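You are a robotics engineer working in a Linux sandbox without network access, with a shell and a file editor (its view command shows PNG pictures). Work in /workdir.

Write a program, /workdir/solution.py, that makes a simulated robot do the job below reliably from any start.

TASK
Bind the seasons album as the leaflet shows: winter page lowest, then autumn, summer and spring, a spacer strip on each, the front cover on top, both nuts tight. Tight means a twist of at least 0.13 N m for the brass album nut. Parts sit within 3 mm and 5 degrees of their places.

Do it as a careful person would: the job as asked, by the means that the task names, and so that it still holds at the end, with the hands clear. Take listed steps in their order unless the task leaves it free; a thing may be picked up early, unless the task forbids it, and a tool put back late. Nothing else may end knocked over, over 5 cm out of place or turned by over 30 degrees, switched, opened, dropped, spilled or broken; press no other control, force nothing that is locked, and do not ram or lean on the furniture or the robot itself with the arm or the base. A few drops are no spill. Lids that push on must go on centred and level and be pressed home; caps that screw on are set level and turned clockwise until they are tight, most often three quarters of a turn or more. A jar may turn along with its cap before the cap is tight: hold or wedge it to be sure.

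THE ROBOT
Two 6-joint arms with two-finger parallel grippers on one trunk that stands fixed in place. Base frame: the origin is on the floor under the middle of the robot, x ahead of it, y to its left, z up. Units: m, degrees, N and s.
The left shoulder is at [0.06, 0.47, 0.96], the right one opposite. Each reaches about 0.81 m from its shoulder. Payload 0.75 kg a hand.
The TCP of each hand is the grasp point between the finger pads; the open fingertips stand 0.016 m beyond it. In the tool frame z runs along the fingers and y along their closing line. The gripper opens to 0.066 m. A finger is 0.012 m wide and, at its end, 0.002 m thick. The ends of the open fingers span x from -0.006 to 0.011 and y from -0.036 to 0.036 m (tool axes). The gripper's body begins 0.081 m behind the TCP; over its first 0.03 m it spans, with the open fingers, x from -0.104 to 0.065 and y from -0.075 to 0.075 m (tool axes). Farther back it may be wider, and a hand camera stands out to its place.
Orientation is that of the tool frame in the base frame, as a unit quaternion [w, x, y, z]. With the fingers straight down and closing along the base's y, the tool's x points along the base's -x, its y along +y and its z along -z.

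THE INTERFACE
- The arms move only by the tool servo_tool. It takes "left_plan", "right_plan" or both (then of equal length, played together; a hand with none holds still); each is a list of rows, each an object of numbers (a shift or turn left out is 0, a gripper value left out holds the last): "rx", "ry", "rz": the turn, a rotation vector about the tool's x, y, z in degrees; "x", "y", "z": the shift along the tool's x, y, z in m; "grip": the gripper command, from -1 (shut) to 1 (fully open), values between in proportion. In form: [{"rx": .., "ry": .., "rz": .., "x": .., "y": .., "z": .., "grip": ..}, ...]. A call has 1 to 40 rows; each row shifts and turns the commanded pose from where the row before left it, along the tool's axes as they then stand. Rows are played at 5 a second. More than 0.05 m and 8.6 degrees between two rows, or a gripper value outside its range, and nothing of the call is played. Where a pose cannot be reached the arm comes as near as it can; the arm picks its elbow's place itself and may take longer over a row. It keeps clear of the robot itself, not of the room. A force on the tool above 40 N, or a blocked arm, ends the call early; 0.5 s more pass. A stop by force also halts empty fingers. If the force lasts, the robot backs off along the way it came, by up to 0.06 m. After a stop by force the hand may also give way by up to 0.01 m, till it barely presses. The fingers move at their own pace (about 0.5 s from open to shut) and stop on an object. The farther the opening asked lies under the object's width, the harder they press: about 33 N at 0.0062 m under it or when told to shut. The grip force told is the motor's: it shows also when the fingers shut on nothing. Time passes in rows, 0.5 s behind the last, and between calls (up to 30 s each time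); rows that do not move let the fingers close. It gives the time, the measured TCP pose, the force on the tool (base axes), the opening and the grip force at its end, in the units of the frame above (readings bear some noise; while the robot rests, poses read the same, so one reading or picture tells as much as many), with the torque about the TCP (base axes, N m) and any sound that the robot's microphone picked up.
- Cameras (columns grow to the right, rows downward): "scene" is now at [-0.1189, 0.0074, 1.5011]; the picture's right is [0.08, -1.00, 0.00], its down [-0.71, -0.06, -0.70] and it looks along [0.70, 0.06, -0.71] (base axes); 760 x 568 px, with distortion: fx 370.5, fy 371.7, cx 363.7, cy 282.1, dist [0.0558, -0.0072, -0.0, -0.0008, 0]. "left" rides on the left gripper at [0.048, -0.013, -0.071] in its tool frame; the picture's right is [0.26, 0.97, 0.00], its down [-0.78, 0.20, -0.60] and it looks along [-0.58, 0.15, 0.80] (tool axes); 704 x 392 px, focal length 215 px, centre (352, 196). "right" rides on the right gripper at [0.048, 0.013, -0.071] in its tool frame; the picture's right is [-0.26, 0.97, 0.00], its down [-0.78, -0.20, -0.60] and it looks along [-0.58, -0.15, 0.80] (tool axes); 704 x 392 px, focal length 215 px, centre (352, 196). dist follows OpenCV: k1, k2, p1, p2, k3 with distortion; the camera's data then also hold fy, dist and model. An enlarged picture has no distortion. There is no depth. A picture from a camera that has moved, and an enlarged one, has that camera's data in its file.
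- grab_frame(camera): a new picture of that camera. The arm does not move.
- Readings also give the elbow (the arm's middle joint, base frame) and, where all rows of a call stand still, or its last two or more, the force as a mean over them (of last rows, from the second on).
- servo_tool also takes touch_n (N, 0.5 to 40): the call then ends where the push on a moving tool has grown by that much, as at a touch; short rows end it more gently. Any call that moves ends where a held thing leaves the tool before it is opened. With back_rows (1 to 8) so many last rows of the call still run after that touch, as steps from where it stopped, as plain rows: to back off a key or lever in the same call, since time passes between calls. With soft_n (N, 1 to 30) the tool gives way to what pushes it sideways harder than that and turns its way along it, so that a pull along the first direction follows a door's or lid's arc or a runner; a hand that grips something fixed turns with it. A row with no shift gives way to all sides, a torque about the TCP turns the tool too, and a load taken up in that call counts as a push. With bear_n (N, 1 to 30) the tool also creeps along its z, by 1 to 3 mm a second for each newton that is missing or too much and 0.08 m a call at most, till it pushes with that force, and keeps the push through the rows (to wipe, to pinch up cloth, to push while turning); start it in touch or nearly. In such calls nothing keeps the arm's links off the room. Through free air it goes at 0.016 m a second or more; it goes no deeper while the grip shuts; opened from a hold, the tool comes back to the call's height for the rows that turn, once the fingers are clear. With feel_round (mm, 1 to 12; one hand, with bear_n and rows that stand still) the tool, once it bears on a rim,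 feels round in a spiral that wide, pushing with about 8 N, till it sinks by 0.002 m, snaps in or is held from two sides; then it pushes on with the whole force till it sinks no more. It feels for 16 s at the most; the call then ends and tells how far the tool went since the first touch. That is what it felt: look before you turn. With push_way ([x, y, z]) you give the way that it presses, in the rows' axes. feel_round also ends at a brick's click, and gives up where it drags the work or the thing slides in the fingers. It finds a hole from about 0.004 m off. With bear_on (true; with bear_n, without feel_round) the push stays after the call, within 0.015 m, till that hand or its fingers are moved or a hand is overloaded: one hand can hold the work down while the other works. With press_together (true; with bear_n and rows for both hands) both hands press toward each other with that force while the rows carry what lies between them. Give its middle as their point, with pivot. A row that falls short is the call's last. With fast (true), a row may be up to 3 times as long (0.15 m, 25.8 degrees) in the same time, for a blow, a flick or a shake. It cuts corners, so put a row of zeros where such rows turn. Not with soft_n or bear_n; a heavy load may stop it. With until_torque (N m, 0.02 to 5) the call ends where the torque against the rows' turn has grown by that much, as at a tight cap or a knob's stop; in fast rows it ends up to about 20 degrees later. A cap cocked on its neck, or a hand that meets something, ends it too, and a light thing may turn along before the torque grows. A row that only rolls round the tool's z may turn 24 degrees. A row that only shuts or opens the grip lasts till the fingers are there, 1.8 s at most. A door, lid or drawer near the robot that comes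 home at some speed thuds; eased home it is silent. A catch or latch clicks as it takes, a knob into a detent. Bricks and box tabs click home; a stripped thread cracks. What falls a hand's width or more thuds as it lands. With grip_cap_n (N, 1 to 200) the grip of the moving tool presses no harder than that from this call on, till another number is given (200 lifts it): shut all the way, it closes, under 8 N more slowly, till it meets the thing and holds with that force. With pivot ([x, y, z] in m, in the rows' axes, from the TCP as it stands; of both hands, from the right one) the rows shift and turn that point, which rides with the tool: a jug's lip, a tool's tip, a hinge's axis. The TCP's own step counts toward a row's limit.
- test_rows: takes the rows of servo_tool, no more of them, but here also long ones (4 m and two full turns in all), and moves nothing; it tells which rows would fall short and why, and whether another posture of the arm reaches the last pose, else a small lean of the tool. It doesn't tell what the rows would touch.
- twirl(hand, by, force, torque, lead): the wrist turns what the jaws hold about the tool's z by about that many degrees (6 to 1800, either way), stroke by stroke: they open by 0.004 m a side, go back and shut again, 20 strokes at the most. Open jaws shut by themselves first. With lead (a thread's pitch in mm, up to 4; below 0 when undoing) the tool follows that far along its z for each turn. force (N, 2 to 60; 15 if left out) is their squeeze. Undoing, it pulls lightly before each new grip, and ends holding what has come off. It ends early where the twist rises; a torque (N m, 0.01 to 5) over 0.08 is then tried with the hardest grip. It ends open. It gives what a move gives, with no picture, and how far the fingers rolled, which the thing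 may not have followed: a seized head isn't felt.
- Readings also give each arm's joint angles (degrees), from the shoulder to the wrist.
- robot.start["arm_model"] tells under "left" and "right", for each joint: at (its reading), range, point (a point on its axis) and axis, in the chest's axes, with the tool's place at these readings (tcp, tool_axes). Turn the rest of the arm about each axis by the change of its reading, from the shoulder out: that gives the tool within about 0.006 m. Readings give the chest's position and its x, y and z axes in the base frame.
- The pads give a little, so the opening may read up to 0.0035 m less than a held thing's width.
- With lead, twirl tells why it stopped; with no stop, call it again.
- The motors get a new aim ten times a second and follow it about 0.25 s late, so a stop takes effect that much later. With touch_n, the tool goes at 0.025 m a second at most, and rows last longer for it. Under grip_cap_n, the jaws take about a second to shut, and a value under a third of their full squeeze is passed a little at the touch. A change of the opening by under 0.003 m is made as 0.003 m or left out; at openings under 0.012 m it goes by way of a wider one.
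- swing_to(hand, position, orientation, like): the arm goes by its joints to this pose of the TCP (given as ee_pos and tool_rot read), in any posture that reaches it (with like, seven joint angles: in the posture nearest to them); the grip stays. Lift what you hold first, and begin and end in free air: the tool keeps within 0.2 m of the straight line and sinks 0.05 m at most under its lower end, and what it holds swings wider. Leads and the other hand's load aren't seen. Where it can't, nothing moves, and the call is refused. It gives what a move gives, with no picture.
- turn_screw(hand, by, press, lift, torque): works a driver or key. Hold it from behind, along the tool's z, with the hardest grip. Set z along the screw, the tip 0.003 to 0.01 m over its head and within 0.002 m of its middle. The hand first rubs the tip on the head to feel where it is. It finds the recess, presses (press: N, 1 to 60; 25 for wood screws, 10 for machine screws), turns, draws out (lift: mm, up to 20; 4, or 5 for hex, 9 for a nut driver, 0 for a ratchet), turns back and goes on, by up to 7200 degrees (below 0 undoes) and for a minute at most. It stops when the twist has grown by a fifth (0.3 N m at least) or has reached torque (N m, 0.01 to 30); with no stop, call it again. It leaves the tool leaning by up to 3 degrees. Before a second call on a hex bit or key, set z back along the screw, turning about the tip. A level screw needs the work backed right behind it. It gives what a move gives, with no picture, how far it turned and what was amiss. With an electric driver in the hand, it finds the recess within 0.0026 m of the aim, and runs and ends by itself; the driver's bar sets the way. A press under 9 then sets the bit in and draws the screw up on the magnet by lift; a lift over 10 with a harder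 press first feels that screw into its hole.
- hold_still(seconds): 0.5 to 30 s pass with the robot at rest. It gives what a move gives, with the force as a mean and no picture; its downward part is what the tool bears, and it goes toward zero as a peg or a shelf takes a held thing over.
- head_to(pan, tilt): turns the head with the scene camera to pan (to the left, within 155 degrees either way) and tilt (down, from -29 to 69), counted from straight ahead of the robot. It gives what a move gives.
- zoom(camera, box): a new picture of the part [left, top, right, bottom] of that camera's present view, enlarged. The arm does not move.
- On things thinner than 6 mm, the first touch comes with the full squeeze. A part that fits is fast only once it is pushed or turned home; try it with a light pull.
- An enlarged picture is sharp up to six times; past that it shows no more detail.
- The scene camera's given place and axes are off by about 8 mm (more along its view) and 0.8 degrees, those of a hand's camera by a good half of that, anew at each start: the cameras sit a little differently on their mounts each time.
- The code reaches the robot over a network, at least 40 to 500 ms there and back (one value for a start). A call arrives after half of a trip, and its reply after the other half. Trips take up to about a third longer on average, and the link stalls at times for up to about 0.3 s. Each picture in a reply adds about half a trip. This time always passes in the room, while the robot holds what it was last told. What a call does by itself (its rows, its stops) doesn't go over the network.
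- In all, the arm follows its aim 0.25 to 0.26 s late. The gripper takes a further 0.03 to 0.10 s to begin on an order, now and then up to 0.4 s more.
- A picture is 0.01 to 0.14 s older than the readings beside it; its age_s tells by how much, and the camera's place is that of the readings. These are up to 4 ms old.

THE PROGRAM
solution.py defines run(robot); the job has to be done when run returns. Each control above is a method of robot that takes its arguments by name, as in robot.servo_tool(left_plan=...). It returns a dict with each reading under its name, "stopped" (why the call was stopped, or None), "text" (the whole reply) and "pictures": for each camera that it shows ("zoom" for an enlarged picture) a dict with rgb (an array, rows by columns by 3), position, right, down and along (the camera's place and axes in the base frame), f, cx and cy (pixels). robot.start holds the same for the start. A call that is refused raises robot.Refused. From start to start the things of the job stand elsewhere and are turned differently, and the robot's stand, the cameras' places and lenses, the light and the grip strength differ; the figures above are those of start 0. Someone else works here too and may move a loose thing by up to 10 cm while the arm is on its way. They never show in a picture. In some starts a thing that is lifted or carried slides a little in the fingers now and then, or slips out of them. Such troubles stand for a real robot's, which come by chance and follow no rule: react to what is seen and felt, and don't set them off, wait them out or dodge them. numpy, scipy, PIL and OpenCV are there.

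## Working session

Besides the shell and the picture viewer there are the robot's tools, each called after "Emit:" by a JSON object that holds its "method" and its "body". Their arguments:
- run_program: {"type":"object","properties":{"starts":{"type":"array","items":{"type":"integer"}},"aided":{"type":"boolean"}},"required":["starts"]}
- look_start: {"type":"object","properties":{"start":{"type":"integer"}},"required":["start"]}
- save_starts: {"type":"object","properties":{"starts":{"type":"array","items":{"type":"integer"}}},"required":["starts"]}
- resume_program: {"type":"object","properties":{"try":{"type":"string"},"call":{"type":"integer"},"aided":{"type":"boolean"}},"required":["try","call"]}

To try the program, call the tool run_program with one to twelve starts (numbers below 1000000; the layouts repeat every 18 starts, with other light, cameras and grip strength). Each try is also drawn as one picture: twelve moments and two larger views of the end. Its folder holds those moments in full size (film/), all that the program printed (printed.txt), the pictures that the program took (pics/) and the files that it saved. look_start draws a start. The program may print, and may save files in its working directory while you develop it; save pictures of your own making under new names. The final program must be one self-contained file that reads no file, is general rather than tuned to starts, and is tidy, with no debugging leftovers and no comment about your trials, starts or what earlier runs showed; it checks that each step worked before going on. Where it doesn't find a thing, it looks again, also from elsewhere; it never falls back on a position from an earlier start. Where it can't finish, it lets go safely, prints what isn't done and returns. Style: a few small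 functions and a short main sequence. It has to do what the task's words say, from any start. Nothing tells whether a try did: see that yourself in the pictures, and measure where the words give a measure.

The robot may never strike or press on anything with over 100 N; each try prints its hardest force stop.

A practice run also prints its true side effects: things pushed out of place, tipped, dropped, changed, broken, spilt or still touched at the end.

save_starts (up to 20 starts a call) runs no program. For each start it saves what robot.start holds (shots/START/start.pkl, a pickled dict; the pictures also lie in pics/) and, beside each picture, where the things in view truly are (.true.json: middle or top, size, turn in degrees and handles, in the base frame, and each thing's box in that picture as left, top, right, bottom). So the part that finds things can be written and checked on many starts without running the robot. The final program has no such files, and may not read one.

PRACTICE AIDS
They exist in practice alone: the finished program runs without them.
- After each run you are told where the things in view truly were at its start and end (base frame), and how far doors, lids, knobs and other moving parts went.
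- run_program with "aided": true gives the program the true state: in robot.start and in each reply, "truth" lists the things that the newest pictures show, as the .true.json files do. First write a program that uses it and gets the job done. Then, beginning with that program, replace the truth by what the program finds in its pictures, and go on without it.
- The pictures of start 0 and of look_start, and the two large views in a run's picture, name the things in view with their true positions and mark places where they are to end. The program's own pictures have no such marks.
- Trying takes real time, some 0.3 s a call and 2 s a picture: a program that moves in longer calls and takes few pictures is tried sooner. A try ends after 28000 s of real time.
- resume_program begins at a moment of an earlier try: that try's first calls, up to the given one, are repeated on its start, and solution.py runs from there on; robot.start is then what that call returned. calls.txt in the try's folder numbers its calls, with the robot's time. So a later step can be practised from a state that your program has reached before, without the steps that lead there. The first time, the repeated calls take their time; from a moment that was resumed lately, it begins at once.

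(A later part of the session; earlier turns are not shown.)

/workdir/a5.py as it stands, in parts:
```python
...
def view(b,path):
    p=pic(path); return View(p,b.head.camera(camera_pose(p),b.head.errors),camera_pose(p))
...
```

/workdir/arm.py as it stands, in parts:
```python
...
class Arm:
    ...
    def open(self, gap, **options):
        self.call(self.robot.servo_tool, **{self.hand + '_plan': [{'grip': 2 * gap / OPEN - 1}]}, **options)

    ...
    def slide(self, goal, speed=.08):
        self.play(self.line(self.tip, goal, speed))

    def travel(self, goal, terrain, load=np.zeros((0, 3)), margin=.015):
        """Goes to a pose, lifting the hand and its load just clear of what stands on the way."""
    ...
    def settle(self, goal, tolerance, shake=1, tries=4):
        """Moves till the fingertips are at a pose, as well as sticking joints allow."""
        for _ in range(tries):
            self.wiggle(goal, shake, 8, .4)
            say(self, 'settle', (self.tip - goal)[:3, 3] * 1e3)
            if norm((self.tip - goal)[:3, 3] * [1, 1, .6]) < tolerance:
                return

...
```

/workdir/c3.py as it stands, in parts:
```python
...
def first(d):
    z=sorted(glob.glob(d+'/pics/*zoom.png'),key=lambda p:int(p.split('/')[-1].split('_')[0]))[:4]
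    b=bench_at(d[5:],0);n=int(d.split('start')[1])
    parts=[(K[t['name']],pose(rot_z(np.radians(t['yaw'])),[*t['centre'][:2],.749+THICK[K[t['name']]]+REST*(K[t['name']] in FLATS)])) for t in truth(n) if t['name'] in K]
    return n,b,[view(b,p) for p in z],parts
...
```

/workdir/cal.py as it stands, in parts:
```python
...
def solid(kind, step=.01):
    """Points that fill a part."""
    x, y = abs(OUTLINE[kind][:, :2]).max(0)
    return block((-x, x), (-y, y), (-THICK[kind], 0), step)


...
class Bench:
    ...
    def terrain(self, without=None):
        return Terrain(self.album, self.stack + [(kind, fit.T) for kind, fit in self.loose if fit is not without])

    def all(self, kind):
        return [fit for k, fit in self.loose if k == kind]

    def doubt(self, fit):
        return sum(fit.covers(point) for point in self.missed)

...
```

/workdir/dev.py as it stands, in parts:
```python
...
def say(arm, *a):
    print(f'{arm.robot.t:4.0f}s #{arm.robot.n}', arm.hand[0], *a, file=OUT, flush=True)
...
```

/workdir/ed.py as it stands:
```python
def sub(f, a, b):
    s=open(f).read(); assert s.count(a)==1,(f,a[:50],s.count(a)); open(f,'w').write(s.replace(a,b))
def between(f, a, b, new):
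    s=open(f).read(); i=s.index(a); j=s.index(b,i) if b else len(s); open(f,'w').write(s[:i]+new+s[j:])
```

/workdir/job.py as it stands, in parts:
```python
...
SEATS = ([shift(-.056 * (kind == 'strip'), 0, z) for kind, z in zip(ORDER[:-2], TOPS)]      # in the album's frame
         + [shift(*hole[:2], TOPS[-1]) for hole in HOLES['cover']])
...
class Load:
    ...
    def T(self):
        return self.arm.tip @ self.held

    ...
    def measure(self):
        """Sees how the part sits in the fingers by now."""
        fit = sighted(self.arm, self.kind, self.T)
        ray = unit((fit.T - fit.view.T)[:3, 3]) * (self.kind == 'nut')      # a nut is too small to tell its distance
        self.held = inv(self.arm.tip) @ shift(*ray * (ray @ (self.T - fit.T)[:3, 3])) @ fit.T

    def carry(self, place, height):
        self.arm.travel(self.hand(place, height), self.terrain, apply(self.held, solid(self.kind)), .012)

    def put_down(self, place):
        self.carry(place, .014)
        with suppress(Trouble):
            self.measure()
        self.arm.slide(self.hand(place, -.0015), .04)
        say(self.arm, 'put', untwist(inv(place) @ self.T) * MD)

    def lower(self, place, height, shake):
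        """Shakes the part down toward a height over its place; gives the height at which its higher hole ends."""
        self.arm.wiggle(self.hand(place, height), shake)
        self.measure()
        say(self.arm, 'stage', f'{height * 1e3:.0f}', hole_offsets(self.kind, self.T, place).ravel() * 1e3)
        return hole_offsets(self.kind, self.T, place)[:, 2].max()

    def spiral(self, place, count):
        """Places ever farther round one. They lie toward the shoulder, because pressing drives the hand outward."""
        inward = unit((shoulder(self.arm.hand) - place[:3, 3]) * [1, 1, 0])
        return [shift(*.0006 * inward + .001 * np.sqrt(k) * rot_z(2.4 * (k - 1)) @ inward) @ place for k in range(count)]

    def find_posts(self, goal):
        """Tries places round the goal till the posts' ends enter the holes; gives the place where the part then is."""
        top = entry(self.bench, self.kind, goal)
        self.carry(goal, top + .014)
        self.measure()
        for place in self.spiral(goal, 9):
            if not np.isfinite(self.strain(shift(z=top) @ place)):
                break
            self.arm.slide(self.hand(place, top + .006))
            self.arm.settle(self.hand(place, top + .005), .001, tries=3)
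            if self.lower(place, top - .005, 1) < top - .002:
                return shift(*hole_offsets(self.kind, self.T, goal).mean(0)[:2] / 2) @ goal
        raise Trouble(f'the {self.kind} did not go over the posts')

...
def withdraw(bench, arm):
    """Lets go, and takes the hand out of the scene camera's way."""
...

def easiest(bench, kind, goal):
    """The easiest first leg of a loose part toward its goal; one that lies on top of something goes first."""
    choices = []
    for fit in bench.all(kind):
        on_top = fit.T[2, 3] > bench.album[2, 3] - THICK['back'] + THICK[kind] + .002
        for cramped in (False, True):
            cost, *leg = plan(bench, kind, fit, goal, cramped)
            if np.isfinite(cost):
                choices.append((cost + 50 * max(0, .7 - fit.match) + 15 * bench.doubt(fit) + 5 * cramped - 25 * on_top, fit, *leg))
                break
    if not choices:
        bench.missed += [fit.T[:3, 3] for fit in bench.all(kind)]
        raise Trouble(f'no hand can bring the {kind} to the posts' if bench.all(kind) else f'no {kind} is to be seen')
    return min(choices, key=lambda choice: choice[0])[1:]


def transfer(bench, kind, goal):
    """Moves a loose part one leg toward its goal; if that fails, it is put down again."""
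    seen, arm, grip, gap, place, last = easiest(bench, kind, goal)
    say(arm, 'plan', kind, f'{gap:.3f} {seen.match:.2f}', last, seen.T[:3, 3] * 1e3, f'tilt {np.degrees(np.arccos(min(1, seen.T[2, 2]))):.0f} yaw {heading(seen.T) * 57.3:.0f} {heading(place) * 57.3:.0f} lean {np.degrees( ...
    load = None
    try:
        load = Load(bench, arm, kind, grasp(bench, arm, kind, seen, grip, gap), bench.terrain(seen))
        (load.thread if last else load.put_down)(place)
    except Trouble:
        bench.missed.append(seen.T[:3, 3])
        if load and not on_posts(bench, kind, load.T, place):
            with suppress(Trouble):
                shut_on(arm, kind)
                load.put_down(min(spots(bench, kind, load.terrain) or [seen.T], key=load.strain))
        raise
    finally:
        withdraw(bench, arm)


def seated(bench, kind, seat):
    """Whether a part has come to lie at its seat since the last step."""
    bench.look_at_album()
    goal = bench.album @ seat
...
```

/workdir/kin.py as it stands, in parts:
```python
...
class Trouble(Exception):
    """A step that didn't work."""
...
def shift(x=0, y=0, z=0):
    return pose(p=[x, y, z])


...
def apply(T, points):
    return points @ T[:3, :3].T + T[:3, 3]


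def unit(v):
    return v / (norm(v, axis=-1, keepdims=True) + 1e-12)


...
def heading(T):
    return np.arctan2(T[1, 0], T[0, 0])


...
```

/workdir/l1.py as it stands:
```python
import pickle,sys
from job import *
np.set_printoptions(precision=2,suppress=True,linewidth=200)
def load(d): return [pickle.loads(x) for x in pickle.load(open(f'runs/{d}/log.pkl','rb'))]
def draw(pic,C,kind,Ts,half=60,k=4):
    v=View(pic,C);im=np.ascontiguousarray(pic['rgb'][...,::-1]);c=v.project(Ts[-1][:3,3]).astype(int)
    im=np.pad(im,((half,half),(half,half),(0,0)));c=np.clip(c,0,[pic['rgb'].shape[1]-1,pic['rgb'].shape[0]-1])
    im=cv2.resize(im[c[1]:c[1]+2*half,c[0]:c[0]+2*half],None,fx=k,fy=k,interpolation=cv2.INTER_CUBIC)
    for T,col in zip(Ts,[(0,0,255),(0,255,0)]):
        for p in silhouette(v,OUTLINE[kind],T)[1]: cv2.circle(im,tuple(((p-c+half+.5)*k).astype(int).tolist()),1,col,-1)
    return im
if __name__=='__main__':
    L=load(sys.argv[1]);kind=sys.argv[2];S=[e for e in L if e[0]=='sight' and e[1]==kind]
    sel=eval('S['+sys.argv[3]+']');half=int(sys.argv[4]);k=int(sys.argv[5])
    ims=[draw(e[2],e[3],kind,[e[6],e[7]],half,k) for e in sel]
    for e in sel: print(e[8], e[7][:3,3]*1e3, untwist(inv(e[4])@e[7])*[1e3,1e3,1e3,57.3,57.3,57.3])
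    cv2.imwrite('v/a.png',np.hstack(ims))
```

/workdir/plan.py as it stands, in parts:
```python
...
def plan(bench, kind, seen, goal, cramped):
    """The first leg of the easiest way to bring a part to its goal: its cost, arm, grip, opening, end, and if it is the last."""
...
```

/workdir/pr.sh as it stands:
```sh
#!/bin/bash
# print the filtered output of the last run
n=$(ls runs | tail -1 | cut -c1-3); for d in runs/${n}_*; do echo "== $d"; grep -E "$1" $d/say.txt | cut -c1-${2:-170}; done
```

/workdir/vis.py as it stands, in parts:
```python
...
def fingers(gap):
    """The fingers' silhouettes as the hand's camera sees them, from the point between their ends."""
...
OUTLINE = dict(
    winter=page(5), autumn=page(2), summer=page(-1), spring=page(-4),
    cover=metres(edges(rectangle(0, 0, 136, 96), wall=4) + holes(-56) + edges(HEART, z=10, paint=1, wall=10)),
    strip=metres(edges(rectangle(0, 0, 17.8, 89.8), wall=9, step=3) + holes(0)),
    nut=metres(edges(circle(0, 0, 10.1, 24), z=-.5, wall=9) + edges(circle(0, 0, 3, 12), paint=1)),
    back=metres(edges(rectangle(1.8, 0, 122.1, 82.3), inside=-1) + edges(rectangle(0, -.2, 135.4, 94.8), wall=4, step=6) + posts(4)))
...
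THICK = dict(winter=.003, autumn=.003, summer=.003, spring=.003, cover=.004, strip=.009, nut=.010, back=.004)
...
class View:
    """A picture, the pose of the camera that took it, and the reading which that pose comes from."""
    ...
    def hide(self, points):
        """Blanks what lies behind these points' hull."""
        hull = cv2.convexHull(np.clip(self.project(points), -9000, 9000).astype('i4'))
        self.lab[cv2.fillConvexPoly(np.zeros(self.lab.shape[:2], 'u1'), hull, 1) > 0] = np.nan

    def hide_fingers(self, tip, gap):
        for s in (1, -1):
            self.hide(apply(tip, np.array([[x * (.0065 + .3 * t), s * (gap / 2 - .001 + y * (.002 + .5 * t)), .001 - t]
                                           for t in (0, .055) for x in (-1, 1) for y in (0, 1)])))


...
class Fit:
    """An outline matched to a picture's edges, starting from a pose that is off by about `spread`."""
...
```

```bash
cd /workdir; ./pr.sh 'OWN|FEEL|TEXT| T |top' 520
```

```text
== runs/033_start159
 922s #13 r top 0.0040000000000000036 [0.54 0.06 0.82] lean 41.17330428983132
 931s #18 r OWN above [-1.32  0.65  9.51] [('album nut', [0.534, 0.055, 0.827], 6), ('back cover', [0.505, 0.0, 0.782], 0)]
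 934s #21 r OWN down [-0.73  0.96  1.43] [('album nut', [0.534, 0.056, 0.819], 6), ('back cover', [0.505, 0.0, 0.782], 0)]
 938s #24 r OWN above [-1.91 -1.57  9.07] [('album nut', [0.533, 0.053, 0.826], 5), ('back cover', [0.506, 0.0, 0.782], 0)]
 942s #27 r OWN down [-0.58  0.83  1.84] [('album nut', [0.534, 0.055, 0.819], 6), ('back cover', [0.505, 0.0, 0.782], 0)]
 950s #32 r OWN above [ 1.45 -0.91 12.09] [('album nut', [0.537, 0.054, 0.83], 5), ('back cover', [0.505, 0.0, 0.782], 0)]
 954s #35 r OWN down [2.59 1.5  3.31] [('album nut', [0.538, 0.056, 0.82], 6), ('back cover', [0.505, 0.0, 0.782], 0)]
 960s #39 r OWN above [-2.06 -0.07  9.67] [('album nut', [0.533, 0.055, 0.827], 5), ('back cover', [0.505, 0.0, 0.782], 0)]
 964s #42 r OWN down [-0.36  0.53  1.75] [('album nut', [0.535, 0.055, 0.819], 6), ('back cover', [0.505, 0.0, 0.782], 0)]
 976s #50 r FEEL above (0, 0) [ 1.11 -2.21  4.24] [('album nut', [0.536, 0.052, 0.821], 5), ('back cover', [0.505, 0.0, 0.782], 0)]
 993s #51 r TEXT t: 993.4 left_ee_pos: [0.3031, 0.5011, 1.0414] left_tool_rot: [0.003, 0.029, 1.0, 0.011] left_wrist_force: [-0.6, 0.8, -0.7] left_mean force: [-0.17, 0.0, 0.02] left_ft_torque: [0.01, 0.02, -0.03] left_gripper_width: 0.0441 left_gripper_force: 0.0 left_joint angles: [-6.3, -21.8, 0.0, 115.5, -1.2, 85.9, -9.6] left_elbow: [0.0039, 0.4639, 1.2609] right_ee_pos: [0.5232, 0.0607, 0.8309] right_tool_rot: [0.406, -0.341, 0
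 993s #53 r FEEL down [ 1.56 -1.68  2.51] [('album nut', [0.536, 0.054, 0.82], 7), ('back cover', [0.506, 0.0, 0.782], 0)]
1000s #59 r FEEL above (2, 0) [1.68 0.4  6.12] [('album nut', [0.536, 0.055, 0.823], 4), ('back cover', [0.506, 0.0, 0.782], 0)]
1019s #60 r T the right arm was stopped (stopped in row 3 (right hand): it sank and bears again, or is held from two sides; the commanded pose is now the measured one)
1019s #60 r TEXT t: 1019.1 left_ee_pos: [0.3031, 0.5011, 1.0414] left_tool_rot: [0.003, 0.029, 1.0, 0.011] left_wrist_force: [0.5, 0.3, -0.1] left_mean force: [-0.13, 0.01, -0.01] left_ft_torque: [0.03, 0.02, 0.01] left_gripper_width: 0.0441 left_gripper_force: 0.1 left_joint angles: [-6.3, -21.8, 0.0, 115.5, -1.2, 85.9, -9.6] left_elbow: [0.0039, 0.4639, 1.2609] right_ee_pos: [0.5307, 0.0702, 0.8246] right_tool_rot: [0.425, -0.333, 
1019s #62 r FEEL down [ 9.52  8.78 -0.97] [('album nut', [0.544, 0.062, 0.815], 23), ('back cover', [0.505, -0.001, 0.782], 0)]
1031s #70 r FEEL above (-2, 0) [-3.19 -0.65  6.47] [('album nut', [0.532, 0.052, 0.823], 25), ('back cover', [0.505, -0.001, 0.782], 0)]
1050s #71 r TEXT t: 1049.8 left_ee_pos: [0.3031, 0.5011, 1.0414] left_tool_rot: [0.003, 0.029, 1.0, 0.011] left_wrist_force: [-0.3, 0.0, 0.0] left_mean force: [-0.09, 0.0, 0.04] left_ft_torque: [0.0, 0.01, 0.0] left_gripper_width: 0.0441 left_gripper_force: 0.0 left_joint angles: [-6.3, -21.8, 0.0, 115.5, -1.2, 85.9, -9.5] left_elbow: [0.0039, 0.4639, 1.2609] right_ee_pos: [0.5216, 0.0622, 0.8236] right_tool_rot: [0.429, -0.321, 0.83
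1050s #73 r FEEL down [1.01 1.57 0.37] [('album nut', [0.537, 0.055, 0.816], 11), ('back cover', [0.506, -0.001, 0.782], 0)]
1056s #79 r FEEL above (0, 2) [0.91 1.77 7.36] [('album nut', [0.537, 0.055, 0.824], 1), ('back cover', [0.505, -0.001, 0.782], 0)]
1076s #80 r T the right arm was stopped (stopped in row 3 (right hand): it sank and bears again, or is held from two sides; the commanded pose is now the measured one)
1076s #80 r TEXT t: 1076.0 left_ee_pos: [0.3031, 0.5011, 1.0414] left_tool_rot: [0.003, 0.029, 1.0, 0.011] left_wrist_force: [0.4, -0.5, -0.6] left_mean force: [-0.05, 0.06, -0.05] left_ft_torque: [0.02, 0.01, 0.04] left_gripper_width: 0.0441 left_gripper_force: 0.0 left_joint angles: [-6.3, -21.8, 0.0, 115.5, -1.2, 85.9, -9.5] left_elbow: [0.0039, 0.4639, 1.2609] right_ee_pos: [0.5192, 0.0622, 0.8229] right_tool_rot: [0.491, -0.319,
1076s #82 r FEEL down [-1.16 -1.41  3.59] [('album nut', [0.537, 0.052, 0.82], 4), ('back cover', [0.505, -0.001, 0.782], 0)]
1088s #90 r FEEL above (0, -2) [-0.11 -1.85  6.39] [('album nut', [0.538, 0.052, 0.823], 3), ('back cover', [0.505, -0.001, 0.782], 0)]
1106s #91 r TEXT t: 1105.8 left_ee_pos: [0.3031, 0.5011, 1.0414] left_tool_rot: [0.003, 0.029, 1.0, 0.011] left_wrist_force: [-0.6, 0.0, -0.8] left_mean force: [-0.02, 0.0, -0.03] left_ft_torque: [-0.02, -0.01, -0.02] left_gripper_width: 0.0441 left_gripper_force: 0.1 left_joint angles: [-6.3, -21.8, 0.0, 115.5, -1.2, 85.9, -9.5] left_elbow: [0.0039, 0.4639, 1.2609] right_ee_pos: [0.5242, 0.0634, 0.8223] right_tool_rot: [0.474, -0.32
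1106s #93 r FEEL down [3.01 1.66 3.19] [('album nut', [0.541, 0.055, 0.82], 3), ('back cover', [0.506, 0.0, 0.782], 0)]
1117s #101 r FEEL above (2, 2) [2.79 1.6  7.04] [('album nut', [0.541, 0.055, 0.824], 3), ('back cover', [0.506, 0.0, 0.782], 0)]
1136s #102 r TEXT t: 1136.5 left_ee_pos: [0.3031, 0.5011, 1.0413] left_tool_rot: [0.003, 0.029, 1.0, 0.011] left_wrist_force: [0.3, 0.2, 1.2] left_mean force: [-0.01, -0.03, -0.01] left_ft_torque: [0.02, 0.0, 0.02] left_gripper_width: 0.0441 left_gripper_force: 0.0 left_joint angles: [-6.3, -21.8, 0.0, 115.5, -1.2, 85.9, -9.5] left_elbow: [0.0039, 0.4639, 1.2609] right_ee_pos: [0.5258, 0.0676, 0.822] right_tool_rot: [0.492, -0.33, 0.7
1136s #104 r FEEL down [3.66 6.76 4.01] [('album nut', [0.543, 0.059, 0.82], 2), ('back cover', [0.506, 0.001, 0.783], 1)]
1148s #112 r FEEL above (-2, -2) [-1.68 -2.09  9.16] [('album nut', [0.538, 0.05, 0.825], 5), ('back cover', [0.506, 0.0, 0.782], 0)]
1167s #113 r TEXT t: 1167.1 left_ee_pos: [0.3031, 0.5011, 1.0413] left_tool_rot: [0.003, 0.029, 1.0, 0.011] left_wrist_force: [0.0, -0.4, -0.3] left_mean force: [-0.04, 0.02, 0.0] left_ft_torque: [-0.01, -0.02, 0.01] left_gripper_width: 0.0441 left_gripper_force: 0.2 left_joint angles: [-6.3, -21.8, 0.0, 115.5, -1.2, 85.9, -9.5] left_elbow: [0.0039, 0.4639, 1.2609] right_ee_pos: [0.5242, 0.0613, 0.8223] right_tool_rot: [0.493, -0.335,
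1167s #115 r FEEL down [ 2.62 -0.8   3.94] [('album nut', [0.542, 0.052, 0.82], 2), ('back cover', [0.506, 0.0, 0.782], 0)]
1174s #121 r FEEL above (0, 0) [-0.51 -0.25  6.22] [('album nut', [0.539, 0.05, 0.821], 5), ('back cover', [0.506, 0.0, 0.782], 0)]
1192s #122 r TEXT t: 1192.3 left_ee_pos: [0.3031, 0.5011, 1.0413] left_tool_rot: [0.003, 0.029, 1.0, 0.011] left_wrist_force: [-0.3, 0.1, 0.5] left_mean force: [-0.04, 0.01, 0.03] left_ft_torque: [-0.02, 0.01, 0.01] left_gripper_width: 0.0441 left_gripper_force: 0.0 left_joint angles: [-6.3, -21.8, 0.0, 115.5, -1.2, 85.9, -9.5] left_elbow: [0.0039, 0.4639, 1.2609] right_ee_pos: [0.5233, 0.0622, 0.8248] right_tool_rot: [0.493, -0.286, 
1192s #124 r FEEL down [1.34 0.98 4.66] [('album nut', [0.54, 0.052, 0.82], 3), ('back cover', [0.507, 0.0, 0.782], 0)]
```

```bash
cd /workdir && cat > n3.py <<'E'
import os;os.environ['OMP_NUM_THREADS']='1'
from l1 import *
import glob
def st(d,k):
    return pickle.load(open(glob.glob(f'runs/{d}/state{k}_*.pkl')[0],'rb'))
for d in sys.argv[1:]:
    L=load(d);alb=st('032_'+d[4:],9)['album'];print('==',d)
    for e in L:
        if e[0]=='sight' and e[1]=='nut' and e[7][2,3]>.8 and e[5]<.03:
            v=View(e[2],e[3]);v.hide_fingers(e[4],e[5]);v.hide(apply(e[7],solid('nut')*[1.05,1.05,1]))
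            C=alb@SEATS[8]
            f=Fit(v,OUTLINE['cover'],C,10,(.003,.003,.003,.02,.02,.02))
            goals=[alb@shift(z=.006)@s for s in SEATS[9:]];g=min(goals,key=lambda g:norm((g-e[7])[:3,3]))
            ray=unit((e[7]-e[3])[:3,3]);kin=e[7][:3,3]+ray*(ray@(e[6]-e[7])[:3,3])
            g2=f.T@inv(C)@g
            tilt=lambda R:np.degrees(R[:2,2])
            print(f'{e[8]:.2f} cov {f.match:.2f} {f.seen:.2f} ray {np.degrees(np.arccos(-ray[2])):.0f} kin',(kin-g[:3,3])*1e3,'along',round(1e3*ray@(e[7]-e[6])[:3,3],1),'goal moves',(g2-g)[:3,3]*1e3,'vis',(e[7]-g2)[:3,3]*1e3,'tilt',tilt(e[7]).round(),tilt(f.T).round())
E
python3 n3.py 033_start159 | head -9; python3 n3.py 032_start{149,159,116,138,109,110,101,153} 2>&1 | cut -c1-170
```

```text
== 033_start159
0.58 cov 0.57 0.36 ray 68 kin [-0.54  0.28 14.17] along 3.7 goal moves [ 0.23  0.68 -1.94] vis [ 2.    1.55 14.73] tilt [5. 3.] [ 0. -0.]
0.54 cov 0.50 0.37 ray 74 kin [-0.73  0.96  1.43] along 2.4 goal moves [ 0.2  -0.51 -1.43] vis [0.96 2.8  2.2 ] tilt [-0. -1.] [ 2. -1.]
0.55 cov 0.49 0.37 ray 74 kin [-0.58  0.83  1.84] along 2.4 goal moves [ 0.54 -0.99 -1.22] vis [0.77 3.15 2.39] tilt [-1. -0.] [ 2. -1.]
0.52 cov 0.58 0.35 ray 74 kin [2.59 1.5  3.31] along 2.2 goal moves [ 0.32  0.49 -1.9 ] vis [4.01 2.22 4.59] tilt [-0. -1.] [ 0. -0.]
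0.56 cov 0.41 0.37 ray 73 kin [-0.36  0.53  1.75] along 2.7 goal moves [ 0.17 -0.28 -1.46] vis [1.76 2.01 2.44] tilt [-0. -0.] [ 2. -0.]
0.44 cov 0.49 0.40 ray 72 kin [-3.55 -0.92  8.09] along 1.6 goal moves [ 2.35 -0.45 -1.78] vis [-4.6   0.22  9.39] tilt [0. 1.] [ 3. -1.]
0.52 cov 0.61 0.37 ray 76 kin [ 1.56 -1.68  2.51] along 4.6 goal moves [ 1.61  0.53 -2.17] vis [ 3.9  -0.05  3.54] tilt [-3. -3.] [0. 0.]
0.56 cov 0.48 0.38 ray 71 kin [-0.85 -7.03  2.04] along 3.4 goal moves [ 1.19 -0.56 -1.6 ] vis [ 0.86 -4.98  2.52] tilt [2. 1.] [ 3. -1.]
== 032_start149
0.51 cov 0.58 0.54 ray 64 kin [-2.01  0.25 18.27] along 4.5 goal moves [ 0.6  -1.45 -2.89] vis [-2.04 -2.35 19.18] tilt [0. 0.] [-0. -0.]
0.56 cov 0.54 0.51 ray 64 kin [ 0.54 -0.61  2.09] along 3.7 goal moves [ 0.49 -2.07 -3.34] vis [ 0.53 -1.84  3.83] tilt [-0.  1.] [ 0. -0.]
0.58 cov 0.58 0.46 ray 64 kin [-0.51  0.83  0.2 ] along 3.1 goal moves [-0.78 -1.05 -2.85] vis [ 0.7  -0.89  1.67] tilt [-4. -6.] [-0. -0.]
0.52 cov 0.59 0.29 ray 30 kin [-0.93 -0.75 17.53] along -2.6 goal moves [ 1.14  0.56 -2.41] vis [-3.34 -0.98 22.2 ] tilt [-1.  0.] [1. 0.]
0.55 cov 0.46 0.30 ray 30 kin [ 0.98 -1.91  1.98] along -2.4 goal moves [ 1.19  0.41 -2.39] vis [-1.38 -2.02  6.49] tilt [ 1. -1.] [0. 0.]
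== 032_start159
0.58 cov 0.65 0.32 ray 68 kin [-0.77  2.82 19.35] along 4.5 goal moves [ 0.67  1.64 -2.68] vis [ 1.97  3.62 20.34] tilt [-1. -3.] [ 0. -0.]
0.48 cov 0.61 0.33 ray 66 kin [0.25 1.84 2.52] along 3.0 goal moves [ 0.51  1.25 -2.31] vis [1.54 2.63 3.64] tilt [-0. -1.] [0. 0.]
0.60 cov 0.58 0.34 ray 66 kin [-0.46 -0.12  2.53] along 4.3 goal moves [ 0.07  0.98 -2.22] vis [2.05 1.81 3.03] tilt [-0. -1.] [ 0. -0.]
0.54 cov 0.56 0.39 ray 66 kin [2.33 0.8  2.81] along 3.3 goal moves [ 0.31  1.46 -2.14] vis [3.75 1.79 3.58] tilt [ 0. -1.] [ 0. -0.]
0.56 cov 0.59 0.36 ray 66 kin [-2.17  1.89  2.6 ] along 3.2 goal moves [ 0.25  1.4  -2.21] vis [-0.77  2.84  3.51] tilt [ 1. -0.] [0. 0.]
0.52 cov 0.57 0.37 ray 66 kin [0.06 0.08 3.19] along 2.7 goal moves [ 0.02  1.3  -2.06] vis [1.46 0.79 4.17] tilt [-1. -0.] [-0.  0.]
0.54 cov 0.55 0.38 ray 67 kin [2.91 3.57 2.4 ] along 3.5 goal moves [ 0.41  1.42 -2.47] vis [4.33 4.74 3.49] tilt [-0. -1.] [ 0. -0.]
0.54 cov 0.62 0.38 ray 66 kin [-3.77  0.54  2.67] along 3.2 goal moves [ 0.23  0.99 -2.11] vis [-2.31  1.96  3.47] tilt [ 1. -0.] [-0.  0.]
0.50 cov 0.57 0.39 ray 67 kin [ 2.55 -0.93  3.21] along 2.1 goal moves [ 0.3   1.2  -2.17] vis [ 3.36 -0.58  4.56] tilt [-2.  0.] [-0.  0.]
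0.54 cov 0.60 0.35 ray 66 kin [0.09 2.3  0.5 ] along 2.9 goal moves [ 0.04  1.15 -2.35] vis [1.6  3.36 1.67] tilt [-0. -1.] [0. 0.]
0.61 cov 0.50 0.60 ray 63 kin [-0.31  2.31 21.52] along 3.3 goal moves [ 2.77  1.43 -2.04] vis [-0.67  2.59 22.03] tilt [-1. -1.] [0. 1.]
0.61 cov 0.45 0.44 ray 61 kin [-1.23  1.32  3.12] along 2.8 goal moves [ 2.73  0.79 -1.78] vis [-1.97  1.93  3.58] tilt [-0.  0.] [0. 1.]
0.64 cov 0.46 0.43 ray 62 kin [-0.98 -0.52  3.08] along 2.4 goal moves [ 2.64  0.69 -1.77] vis [-1.88  0.04  3.7 ] tilt [-1. -0.] [0. 0.]
0.58 cov 0.46 0.45 ray 62 kin [ 3.5  -0.02  2.8 ] along 2.5 goal moves [ 2.65  0.84 -1.83] vis [2.65 0.44 3.44] tilt [-1. -0.] [0. 0.]
0.75 cov 0.48 0.43 ray 61 kin [-1.94  2.41  3.04] along 3.1 goal moves [ 2.51  0.98 -1.83] vis [-2.24  3.07  3.35] tilt [ 1. -0.] [0. 1.]
0.58 cov 0.48 0.43 ray 62 kin [ 2.44 -0.69  2.79] along 2.4 goal moves [ 2.71  0.95 -1.82] vis [ 1.45 -0.37  3.47] tilt [-1. -1.] [0. 0.]
0.72 cov 0.48 0.44 ray 61 kin [1.15 2.3  2.76] along 3.3 goal moves [ 2.59  0.84 -1.99] vis [0.87 3.17 3.14] tilt [0. 0.] [0. 1.]
0.66 cov 0.45 0.43 ray 62 kin [-1.38  1.08  3.22] along 3.0 goal moves [ 2.69  0.45 -1.53] vis [-1.94  2.19  3.32] tilt [-0. -0.] [0. 0.]
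0.65 cov 0.46 0.41 ray 62 kin [1.43 0.08 1.14] along 2.4 goal moves [ 2.27  0.55 -1.56] vis [0.88 0.8  1.55] tilt [-0. -0.] [0. 0.]
== 032_start116
0.52 cov 0.52 0.47 ray 68 kin [ 0.2  -0.12 16.01] along 4.9 goal moves [ 0.95 -0.13 -1.9 ] vis [ 2.99  2.48 16.07] tilt [-2.  1.] [0. 0.]
0.51 cov 0.53 0.45 ray 67 kin [1.66 0.91 2.87] along 4.8 goal moves [ 0.69  0.56 -1.87] vis [3.97 3.62 2.88] tilt [-0. -0.] [0. 1.]
0.60 cov 0.52 0.46 ray 67 kin [ 0.75 -0.6   2.69] along 5.0 goal moves [ 1.06  0.71 -1.88] vis [2.78 2.08 2.63] tilt [6. 2.] [0. 0.]
0.52 cov 0.52 0.48 ray 73 kin [1.78 2.29 4.19] along 3.8 goal moves [-0.2   0.7  -1.46] vis [4.49 4.27 4.55] tilt [-1. -0.] [0. 0.]
0.51 cov 0.47 0.46 ray 72 kin [-1.27 -0.07 -0.36] along 4.8 goal moves [-0.66  1.07 -2.18] vis [2.47 2.18 0.34] tilt [-1.  0.] [1. 0.]
0.50 cov 0.45 0.60 ray 61 kin [ 1.85 -2.68 15.93] along 4.5 goal moves [ 1.15  0.97 -1.51] vis [ 3.37 -0.82 15.27] tilt [-0.  1.] [0. 1.]
0.55 cov 0.53 0.41 ray 61 kin [ 0.09 -0.43 -0.27] along 3.3 goal moves [ 1.16  0.5  -1.25] vis [ 0.87  1.18 -0.58] tilt [0. 1.] [0. 1.]
== 032_start138
0.71 cov 0.60 0.53 ray 51 kin [ 1.66 -1.24 19.54] along 3.0 goal moves [-0.32  0.41 -1.33] vis [ 4.18 -2.43 19.02] tilt [-1.  0.] [ 0. -1.]
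0.73 cov 0.56 0.55 ray 51 kin [-0.45  0.7  -0.56] along 1.5 goal moves [-0.03 -0.05 -1.34] vis [ 0.7   0.35 -0.19] tilt [-0. -0.] [ 0. -1.]
0.56 cov 0.35 0.70 ray 69 kin [-0.13  2.43 16.79] along 4.5 goal moves [ 2.26  0.55 -0.38] vis [ 0.25  5.18 15.54] tilt [-0. -0.] [0. 0.]
0.56 cov 0.44 0.48 ray 69 kin [ 0.97 -0.02  3.75] along 4.1 goal moves [ 2.36  0.53 -0.87] vis [1.02 2.48 3.13] tilt [-0. -0.] [0. 1.]
0.56 cov 0.41 0.51 ray 70 kin [-0.44  1.14  3.98] along 3.9 goal moves [ 2.83  0.76 -0.94] vis [-0.99  3.26  3.55] tilt [-0. -1.] [0. 1.]
0.58 cov 0.42 0.45 ray 69 kin [1.56 0.98 1.34] along 4.0 goal moves [ 1.69  0.49 -1.  ] vis [2.19 3.37 0.91] tilt [-0.  0.] [0. 1.]
== 032_start109
0.59 cov 0.65 0.45 ray 74 kin [ 0.84 -0.45 17.8 ] along 3.9 goal moves [ 1.26 -0.14 -1.15] vis [ 3.04  1.17 17.9 ] tilt [-1. -1.] [ 0. -0.]
0.52 cov 0.58 0.43 ray 73 kin [ 0.34  0.15 -0.05] along 4.4 goal moves [-0.55 -0.39 -0.77] vis [ 4.82  2.18 -0.55] tilt [-2. -0.] [-0.  0.]
0.61 cov 0.60 0.59 ray 60 kin [ 0.36 -0.1  15.53] along 2.9 goal moves [ 2.28  0.75 -1.27] vis [ 0.04  0.67 15.4 ] tilt [-1. -1.] [0. 0.]
0.67 cov 0.55 0.51 ray 60 kin [0.78 2.41 3.96] along 3.7 goal moves [ 2.38  0.68 -1.18] vis [0.94 3.69 3.32] tilt [-1. -1.] [0. 0.]
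0.70 cov 0.59 0.45 ray 59 kin [ 0.12 -0.07 -0.26] along 3.2 goal moves [ 1.54  0.12 -1.22] vis [ 0.75  1.47 -0.65] tilt [-0. -1.] [0. 0.]
== 032_start110
0.51 cov 0.54 0.45 ray 68 kin [-0.35  1.68 18.8 ] along 3.7 goal moves [ 0.72  0.39 -1.22] vis [ 1.07  3.92 18.62] tilt [-2.  0.] [-0. -0.]
0.49 cov 0.53 0.44 ray 67 kin [ 0.85 -0.05  1.86] along 4.0 goal moves [ 0.03  0.02 -1.41] vis [3.12 2.8  1.73] tilt [-1. -1.] [0. 0.]
0.66 cov 0.47 0.64 ray 60 kin [ 3.   -1.05 17.59] along 4.0 goal moves [ 1.24  1.67 -1.53] vis [ 4.   -0.09 17.15] tilt [-1. -0.] [0. 1.]
0.60 cov 0.50 0.43 ray 60 kin [0.31 0.96 1.51] along 2.5 goal moves [ 0.88  1.66 -0.97] vis [0.84 1.   1.22] tilt [-0. -1.] [0. 0.]
== 032_start101
0.52 cov 0.58 0.38 ray 73 kin [ 0.55  0.46 19.56] along 3.7 goal moves [ 0.23  1.08 -0.94] vis [ 3.56  0.68 19.41] tilt [-1. -1.] [ 0. -0.]
0.45 cov 0.57 0.33 ray 72 kin [ 0.23  0.45 -0.33] along 4.7 goal moves [ 0.03  0.66 -1.13] vis [ 4.38  1.45 -0.66] tilt [-1. -0.] [0. 0.]
0.63 cov 0.61 0.53 ray 60 kin [-2.22  3.41 17.8 ] along 2.3 goal moves [ 1.04  0.99 -1.  ] vis [-1.67  3.58 17.65] tilt [-1. -1.] [0. 0.]
0.71 cov 0.61 0.42 ray 59 kin [-0.3   1.23  1.13] along 2.3 goal moves [-0.05  1.27 -0.6 ] vis [1.35 1.11 0.53] tilt [-1. -1.] [0. 0.]
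== 032_start153
0.68 cov 0.60 0.51 ray 41 kin [ 0.52  2.08 17.37] along 1.1 goal moves [ 0.56 -0.06  0.91] vis [ 0.69  2.   15.6 ] tilt [-0. -0.] [-0. -1.]
0.65 cov 0.56 0.45 ray 40 kin [-0.6   0.71  1.01] along 1.3 goal moves [-0.43  0.41  0.16] vis [ 0.66  0.14 -0.15] tilt [-0. -0.] [-0. -1.]
0.80 cov 0.71 0.39 ray 41 kin [ 1.62 -0.58 21.04] along -0.4 goal moves [ 1.96  0.14 -1.01] vis [-0.63 -0.67 22.38] tilt [-1.  0.] [-0. -0.]
0.77 cov 0.61 0.30 ray 40 kin [ 0.78 -0.09 -0.45] along -0.1 goal moves [ 1.15 -0.19 -0.75] vis [-0.42  0.11  0.36] tilt [-2. -0.] [ 0. -0.]
```

```bash
cd /workdir && cat s6.py | head -12; python3 s6.py 032 | cut -c1-220; grep -B6 -m1 TROUBLE runs/032_start124/say.txt | cut -c1-120
```

```text
import re,glob,sys,numpy as np
for d in sorted(glob.glob(f'runs/{sys.argv[1]}_*')):
    out=[];worst=0
    for l in open(d+'/say.txt'):
        if 'plan stroke' in l: out.append('\n   '+l.split('plan stroke')[1].strip()+':');continue
        if 'TROUBLE' in l and out: out.append('TROUBLE')
        m=re.search(r'stroke (\d+) ([\d.]+) turned (-?\d+) (\S+) \[(.*?)\](.*)',l)
        if not m: continue
        o=norm=np.hypot(*map(float,m[5].split()[:2]))
        if float(m[4])>5.85 or 'stopped' in l: out.append(f'{m[4]}{"F" if m[2]=="0.2" else ""}{"!" if "stopped" in l else ""}'+(f'({o:.0f})' if o>2.5 else ''))
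    print(d[5:],' '.join(out))
032_start101 
   50 lean 41: 5.87 5.95 6.03 6.06! 6.14F 6.22F 6.30 6.37! 6.45F 6.53F 
   90 lean 35: 5.91 5.99 6.07 6.16 6.23! 6.31F 6.39F
032_start107 
   150 lean 14: 5.88 5.96 6.04! 6.12F 6.20F 6.21! 6.29F 6.38F 
   170 lean 0: TROUBLE 
   170 lean 0: 5.87 5.95 5.98! 6.06F 6.14F 6.17! 6.25F 6.33F
032_start109 
   100 lean 28: 5.87 5.96 6.04! 6.12F 6.20F 6.28 6.36 6.45 6.45! 6.53F 6.61F 
   140 lean 14: 5.87 5.95! 6.04F 6.11F 6.12! 6.20F 6.28F
032_start110 
   140 lean 14: 5.87 5.95 5.98! 6.06F! 6.14F 6.15! 6.15F! 6.23F 6.24! 6.32F 6.40F 
   170 lean 0: 5.87 5.96(3) 6.04(3) 6.04!(3) 6.13F 6.17F! 6.21! 6.30F 6.35F!
032_start115 
032_start116 
   130 lean 20: 5.93 6.00! 6.09F 6.17F 6.25! 6.33F 6.41F 
   170 lean 10: 5.88(6) 5.96(5) 6.03!(5) 6.12F(3) 6.20F 6.28 6.36 6.36!(4) 6.44F 6.52F(3)
032_start122 
   120 lean 28: 5.87(3) 5.95(3) 5.95! 6.04F 6.12F 6.12! 6.20F 6.28F 
   170 lean 10: 5.88 5.96 6.04 6.05! 6.14F 6.22F 6.27! 6.35F 6.43F
032_start124 
   110 lean 28: 5.88 5.96 TROUBLE 
   110 lean 28: 6.03! 6.11F 6.19F 6.19! 6.28F 6.36F 
   150 lean 14: 5.87 5.96 6.01! 6.09F 6.17F 6.17! 6.26F 6.34F
032_start138 
   120 lean 20: 5.87(3) 5.95! 6.03F 6.11F 6.11! 6.20F 6.28F 
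   170 lean 10: 5.88 5.96(5) 6.04(4) 6.12(3) 6.15! 6.23F 6.31F
032_start149 
   170 lean 10: 5.87 5.95 6.01! 6.09F 6.18F 6.22! 6.30F 6.38F TROUBLE TROUBLE TROUBLE TROUBLE TROUBLE TROUBLE TROUBLE TROUBLE TROUBLE TROUBLE
032_start153 
   170 lean 10: 5.82! 5.90F 5.98F 5.99! 6.07F! 6.14F! 6.15! 6.23F 6.23F! 6.24! 6.24F! 6.32F TROUBLE 
   170 lean 0: 5.87 5.95 6.03! 6.11F 6.19F 6.24! 6.32F(4) 6.38F!
032_start159 
   100 lean 28: 5.87 5.95! 6.03F 6.06F! 6.08! 6.16F 6.24F 6.25! 6.33F 6.41F 
   140 lean 14: 5.87 5.95 6.04 6.07! 6.15F 6.23F! 6.23! 6.32F! 6.40F!
1306s #587 l stroke 30 0.1 turned 29 5.88 [ 1.22 -0.42  0.53]  
1310s #589 l back [ 0.15 -0.81  0.01]
1311s #590 l gap 0.0204 24.9
1314s #591 l stroke 30 0.1 turned 30 5.96 [ 0.34 -0.8   0.22]  
1317s #593 l back [0.72 0.43 0.84]
1319s #594 l gap 0.0204 25.3
1323s #595 l TROUBLE the left arm was stopped (stopped in row 8 (left hand): the held thing left the tool; the commanded
```

```bash
cd /workdir && cat > e4.py <<'E'
from ed import *
sub('job.py', '''        self.held = inv(self.arm.tip) @ shift(*ray * (ray @ (self.T - fit.T)[:3, 3])) @ fit.T
''', '''        self.held = inv(self.arm.tip) @ shift(*ray * (ray @ (self.T - fit.T)[:3, 3])) @ fit.T
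        return fit.view

    def sight_goal(self, view, goal):
        """A nut's goal, moved most of the way to where the cover in the hand's view puts it."""
        view.hide(apply(self.T, solid('nut') * [1.1, 1.1, 1]))
        cover = dict(self.bench.stack)['cover']
        fit = Fit(view, OUTLINE['cover'], cover, 10, (.003, .003, .003, .02, .02, .02))
        move = (fit.T @ inv(cover) @ goal - goal)[:3, 3]
        say(self.arm, 'goal', f'{fit.match:.2f}', move * 1e3)
        return shift(*.75 * move) @ goal if fit.match > .33 and norm(move) < .007 else goal
''')
sub('job.py', '''        self.measure()
        for place in self.spiral(goal, 9):''', '''        view = self.measure()
        if self.kind == 'nut':
            goal = self.sight_goal(view, goal)
        for place in self.spiral(goal, 11):''')
sub('job.py', "self.lower(place, top - .005, 1) < top - .002", "self.lower(place, top - .006, 1) < top - .002")
sub('job.py', '''        raise Trouble(f'the {self.kind} did not go over the posts')''', '''        self.arm.slide(shift(z=.008) @ self.arm.tip)
        raise Trouble(f'the {self.kind} did not go over the posts')''')
between('job.py', 'def easiest(', '    load = None\n', '''def easiest(bench, kind, goal):
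    """The easiest first leg of a loose part toward its goal, if any; one that lies on or by the stack goes first."""
    choices = []
    for fit in bench.all(kind):
        x, y, z = (inv(bench.album) @ fit.T)[:3, 3]
        in_the_way = (abs(x) < .115 and y > -.095) or z > THICK[kind] - THICK['back'] + .002
        for cramped in (False, True):
            cost, *leg = plan(bench, kind, fit, goal, cramped)
            if np.isfinite(cost):
                cost += 50 * max(0, .7 - fit.match) + 15 * bench.doubt(fit) + 5 * cramped - 25 * in_the_way
                choices.append((cost, fit, *leg))
                break
    return min(choices, key=lambda choice: choice[0])[1:] if choices else None


def drag(bench, kind):
    """Draws a part that no hand can grip where it lies out into the open, under the shut fingers."""
    if not bench.all(kind):
        raise Trouble(f'no {kind} is to be seen')
    seen = min(bench.all(kind), key=bench.doubt)
    bench.missed.append(seen.T[:3, 3])
    arm, start, way = plan_drag(bench, kind, seen)
    say(arm, 'plan drag', kind, seen.T[:3, 3] * 1e3, way * 1e3, f'lean {np.degrees(np.arccos(-start[2, 2])):.0f}')
    try:
        arm.open(0)
        arm.travel(shift(z=.03) @ start, bench.terrain())
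        arm.settle(shift(z=.012) @ start, .002, tries=2)
        for step in shift(z=-.005), shift(*way) @ shift(z=-.005), shift(*way) @ shift(z=.015):
            arm.slide(step @ start, .04)
            say(arm, 'drag', (arm.tip - start)[:3, 3] * 1e3)
    finally:
        withdraw(bench, arm)


def transfer(bench, kind, seen, arm, grip, gap, place, last):
    """Moves a loose part one leg toward its goal; if that fails, it is put down again."""
    say(arm, 'plan', kind, f'{gap:.3f} {seen.match:.2f}', last, seen.T[:3, 3] * 1e3, f'tilt {np.degrees(np.arccos(min(1, seen.T[2, 2]))):.0f} yaw {heading(seen.T) * 57.3:.0f} {heading(place) * 57.3:.0f} lean {np.degrees(np.arctan2(-grip[2, 0], -grip[2, 2])):.0f} az {np.degrees(np.arctan2(-grip[0, 1], grip[1, 1])):.0f}')
''')
E
cat ed.py
```

```text
def sub(f, a, b):
    s=open(f).read(); assert s.count(a)==1,(f,a[:50],s.count(a)); open(f,'w').write(s.replace(a,b))
def between(f, a, b, new):
    s=open(f).read(); i=s.index(a); j=s.index(b,i) if b else len(s); open(f,'w').write(s[:i]+new+s[j:])
```

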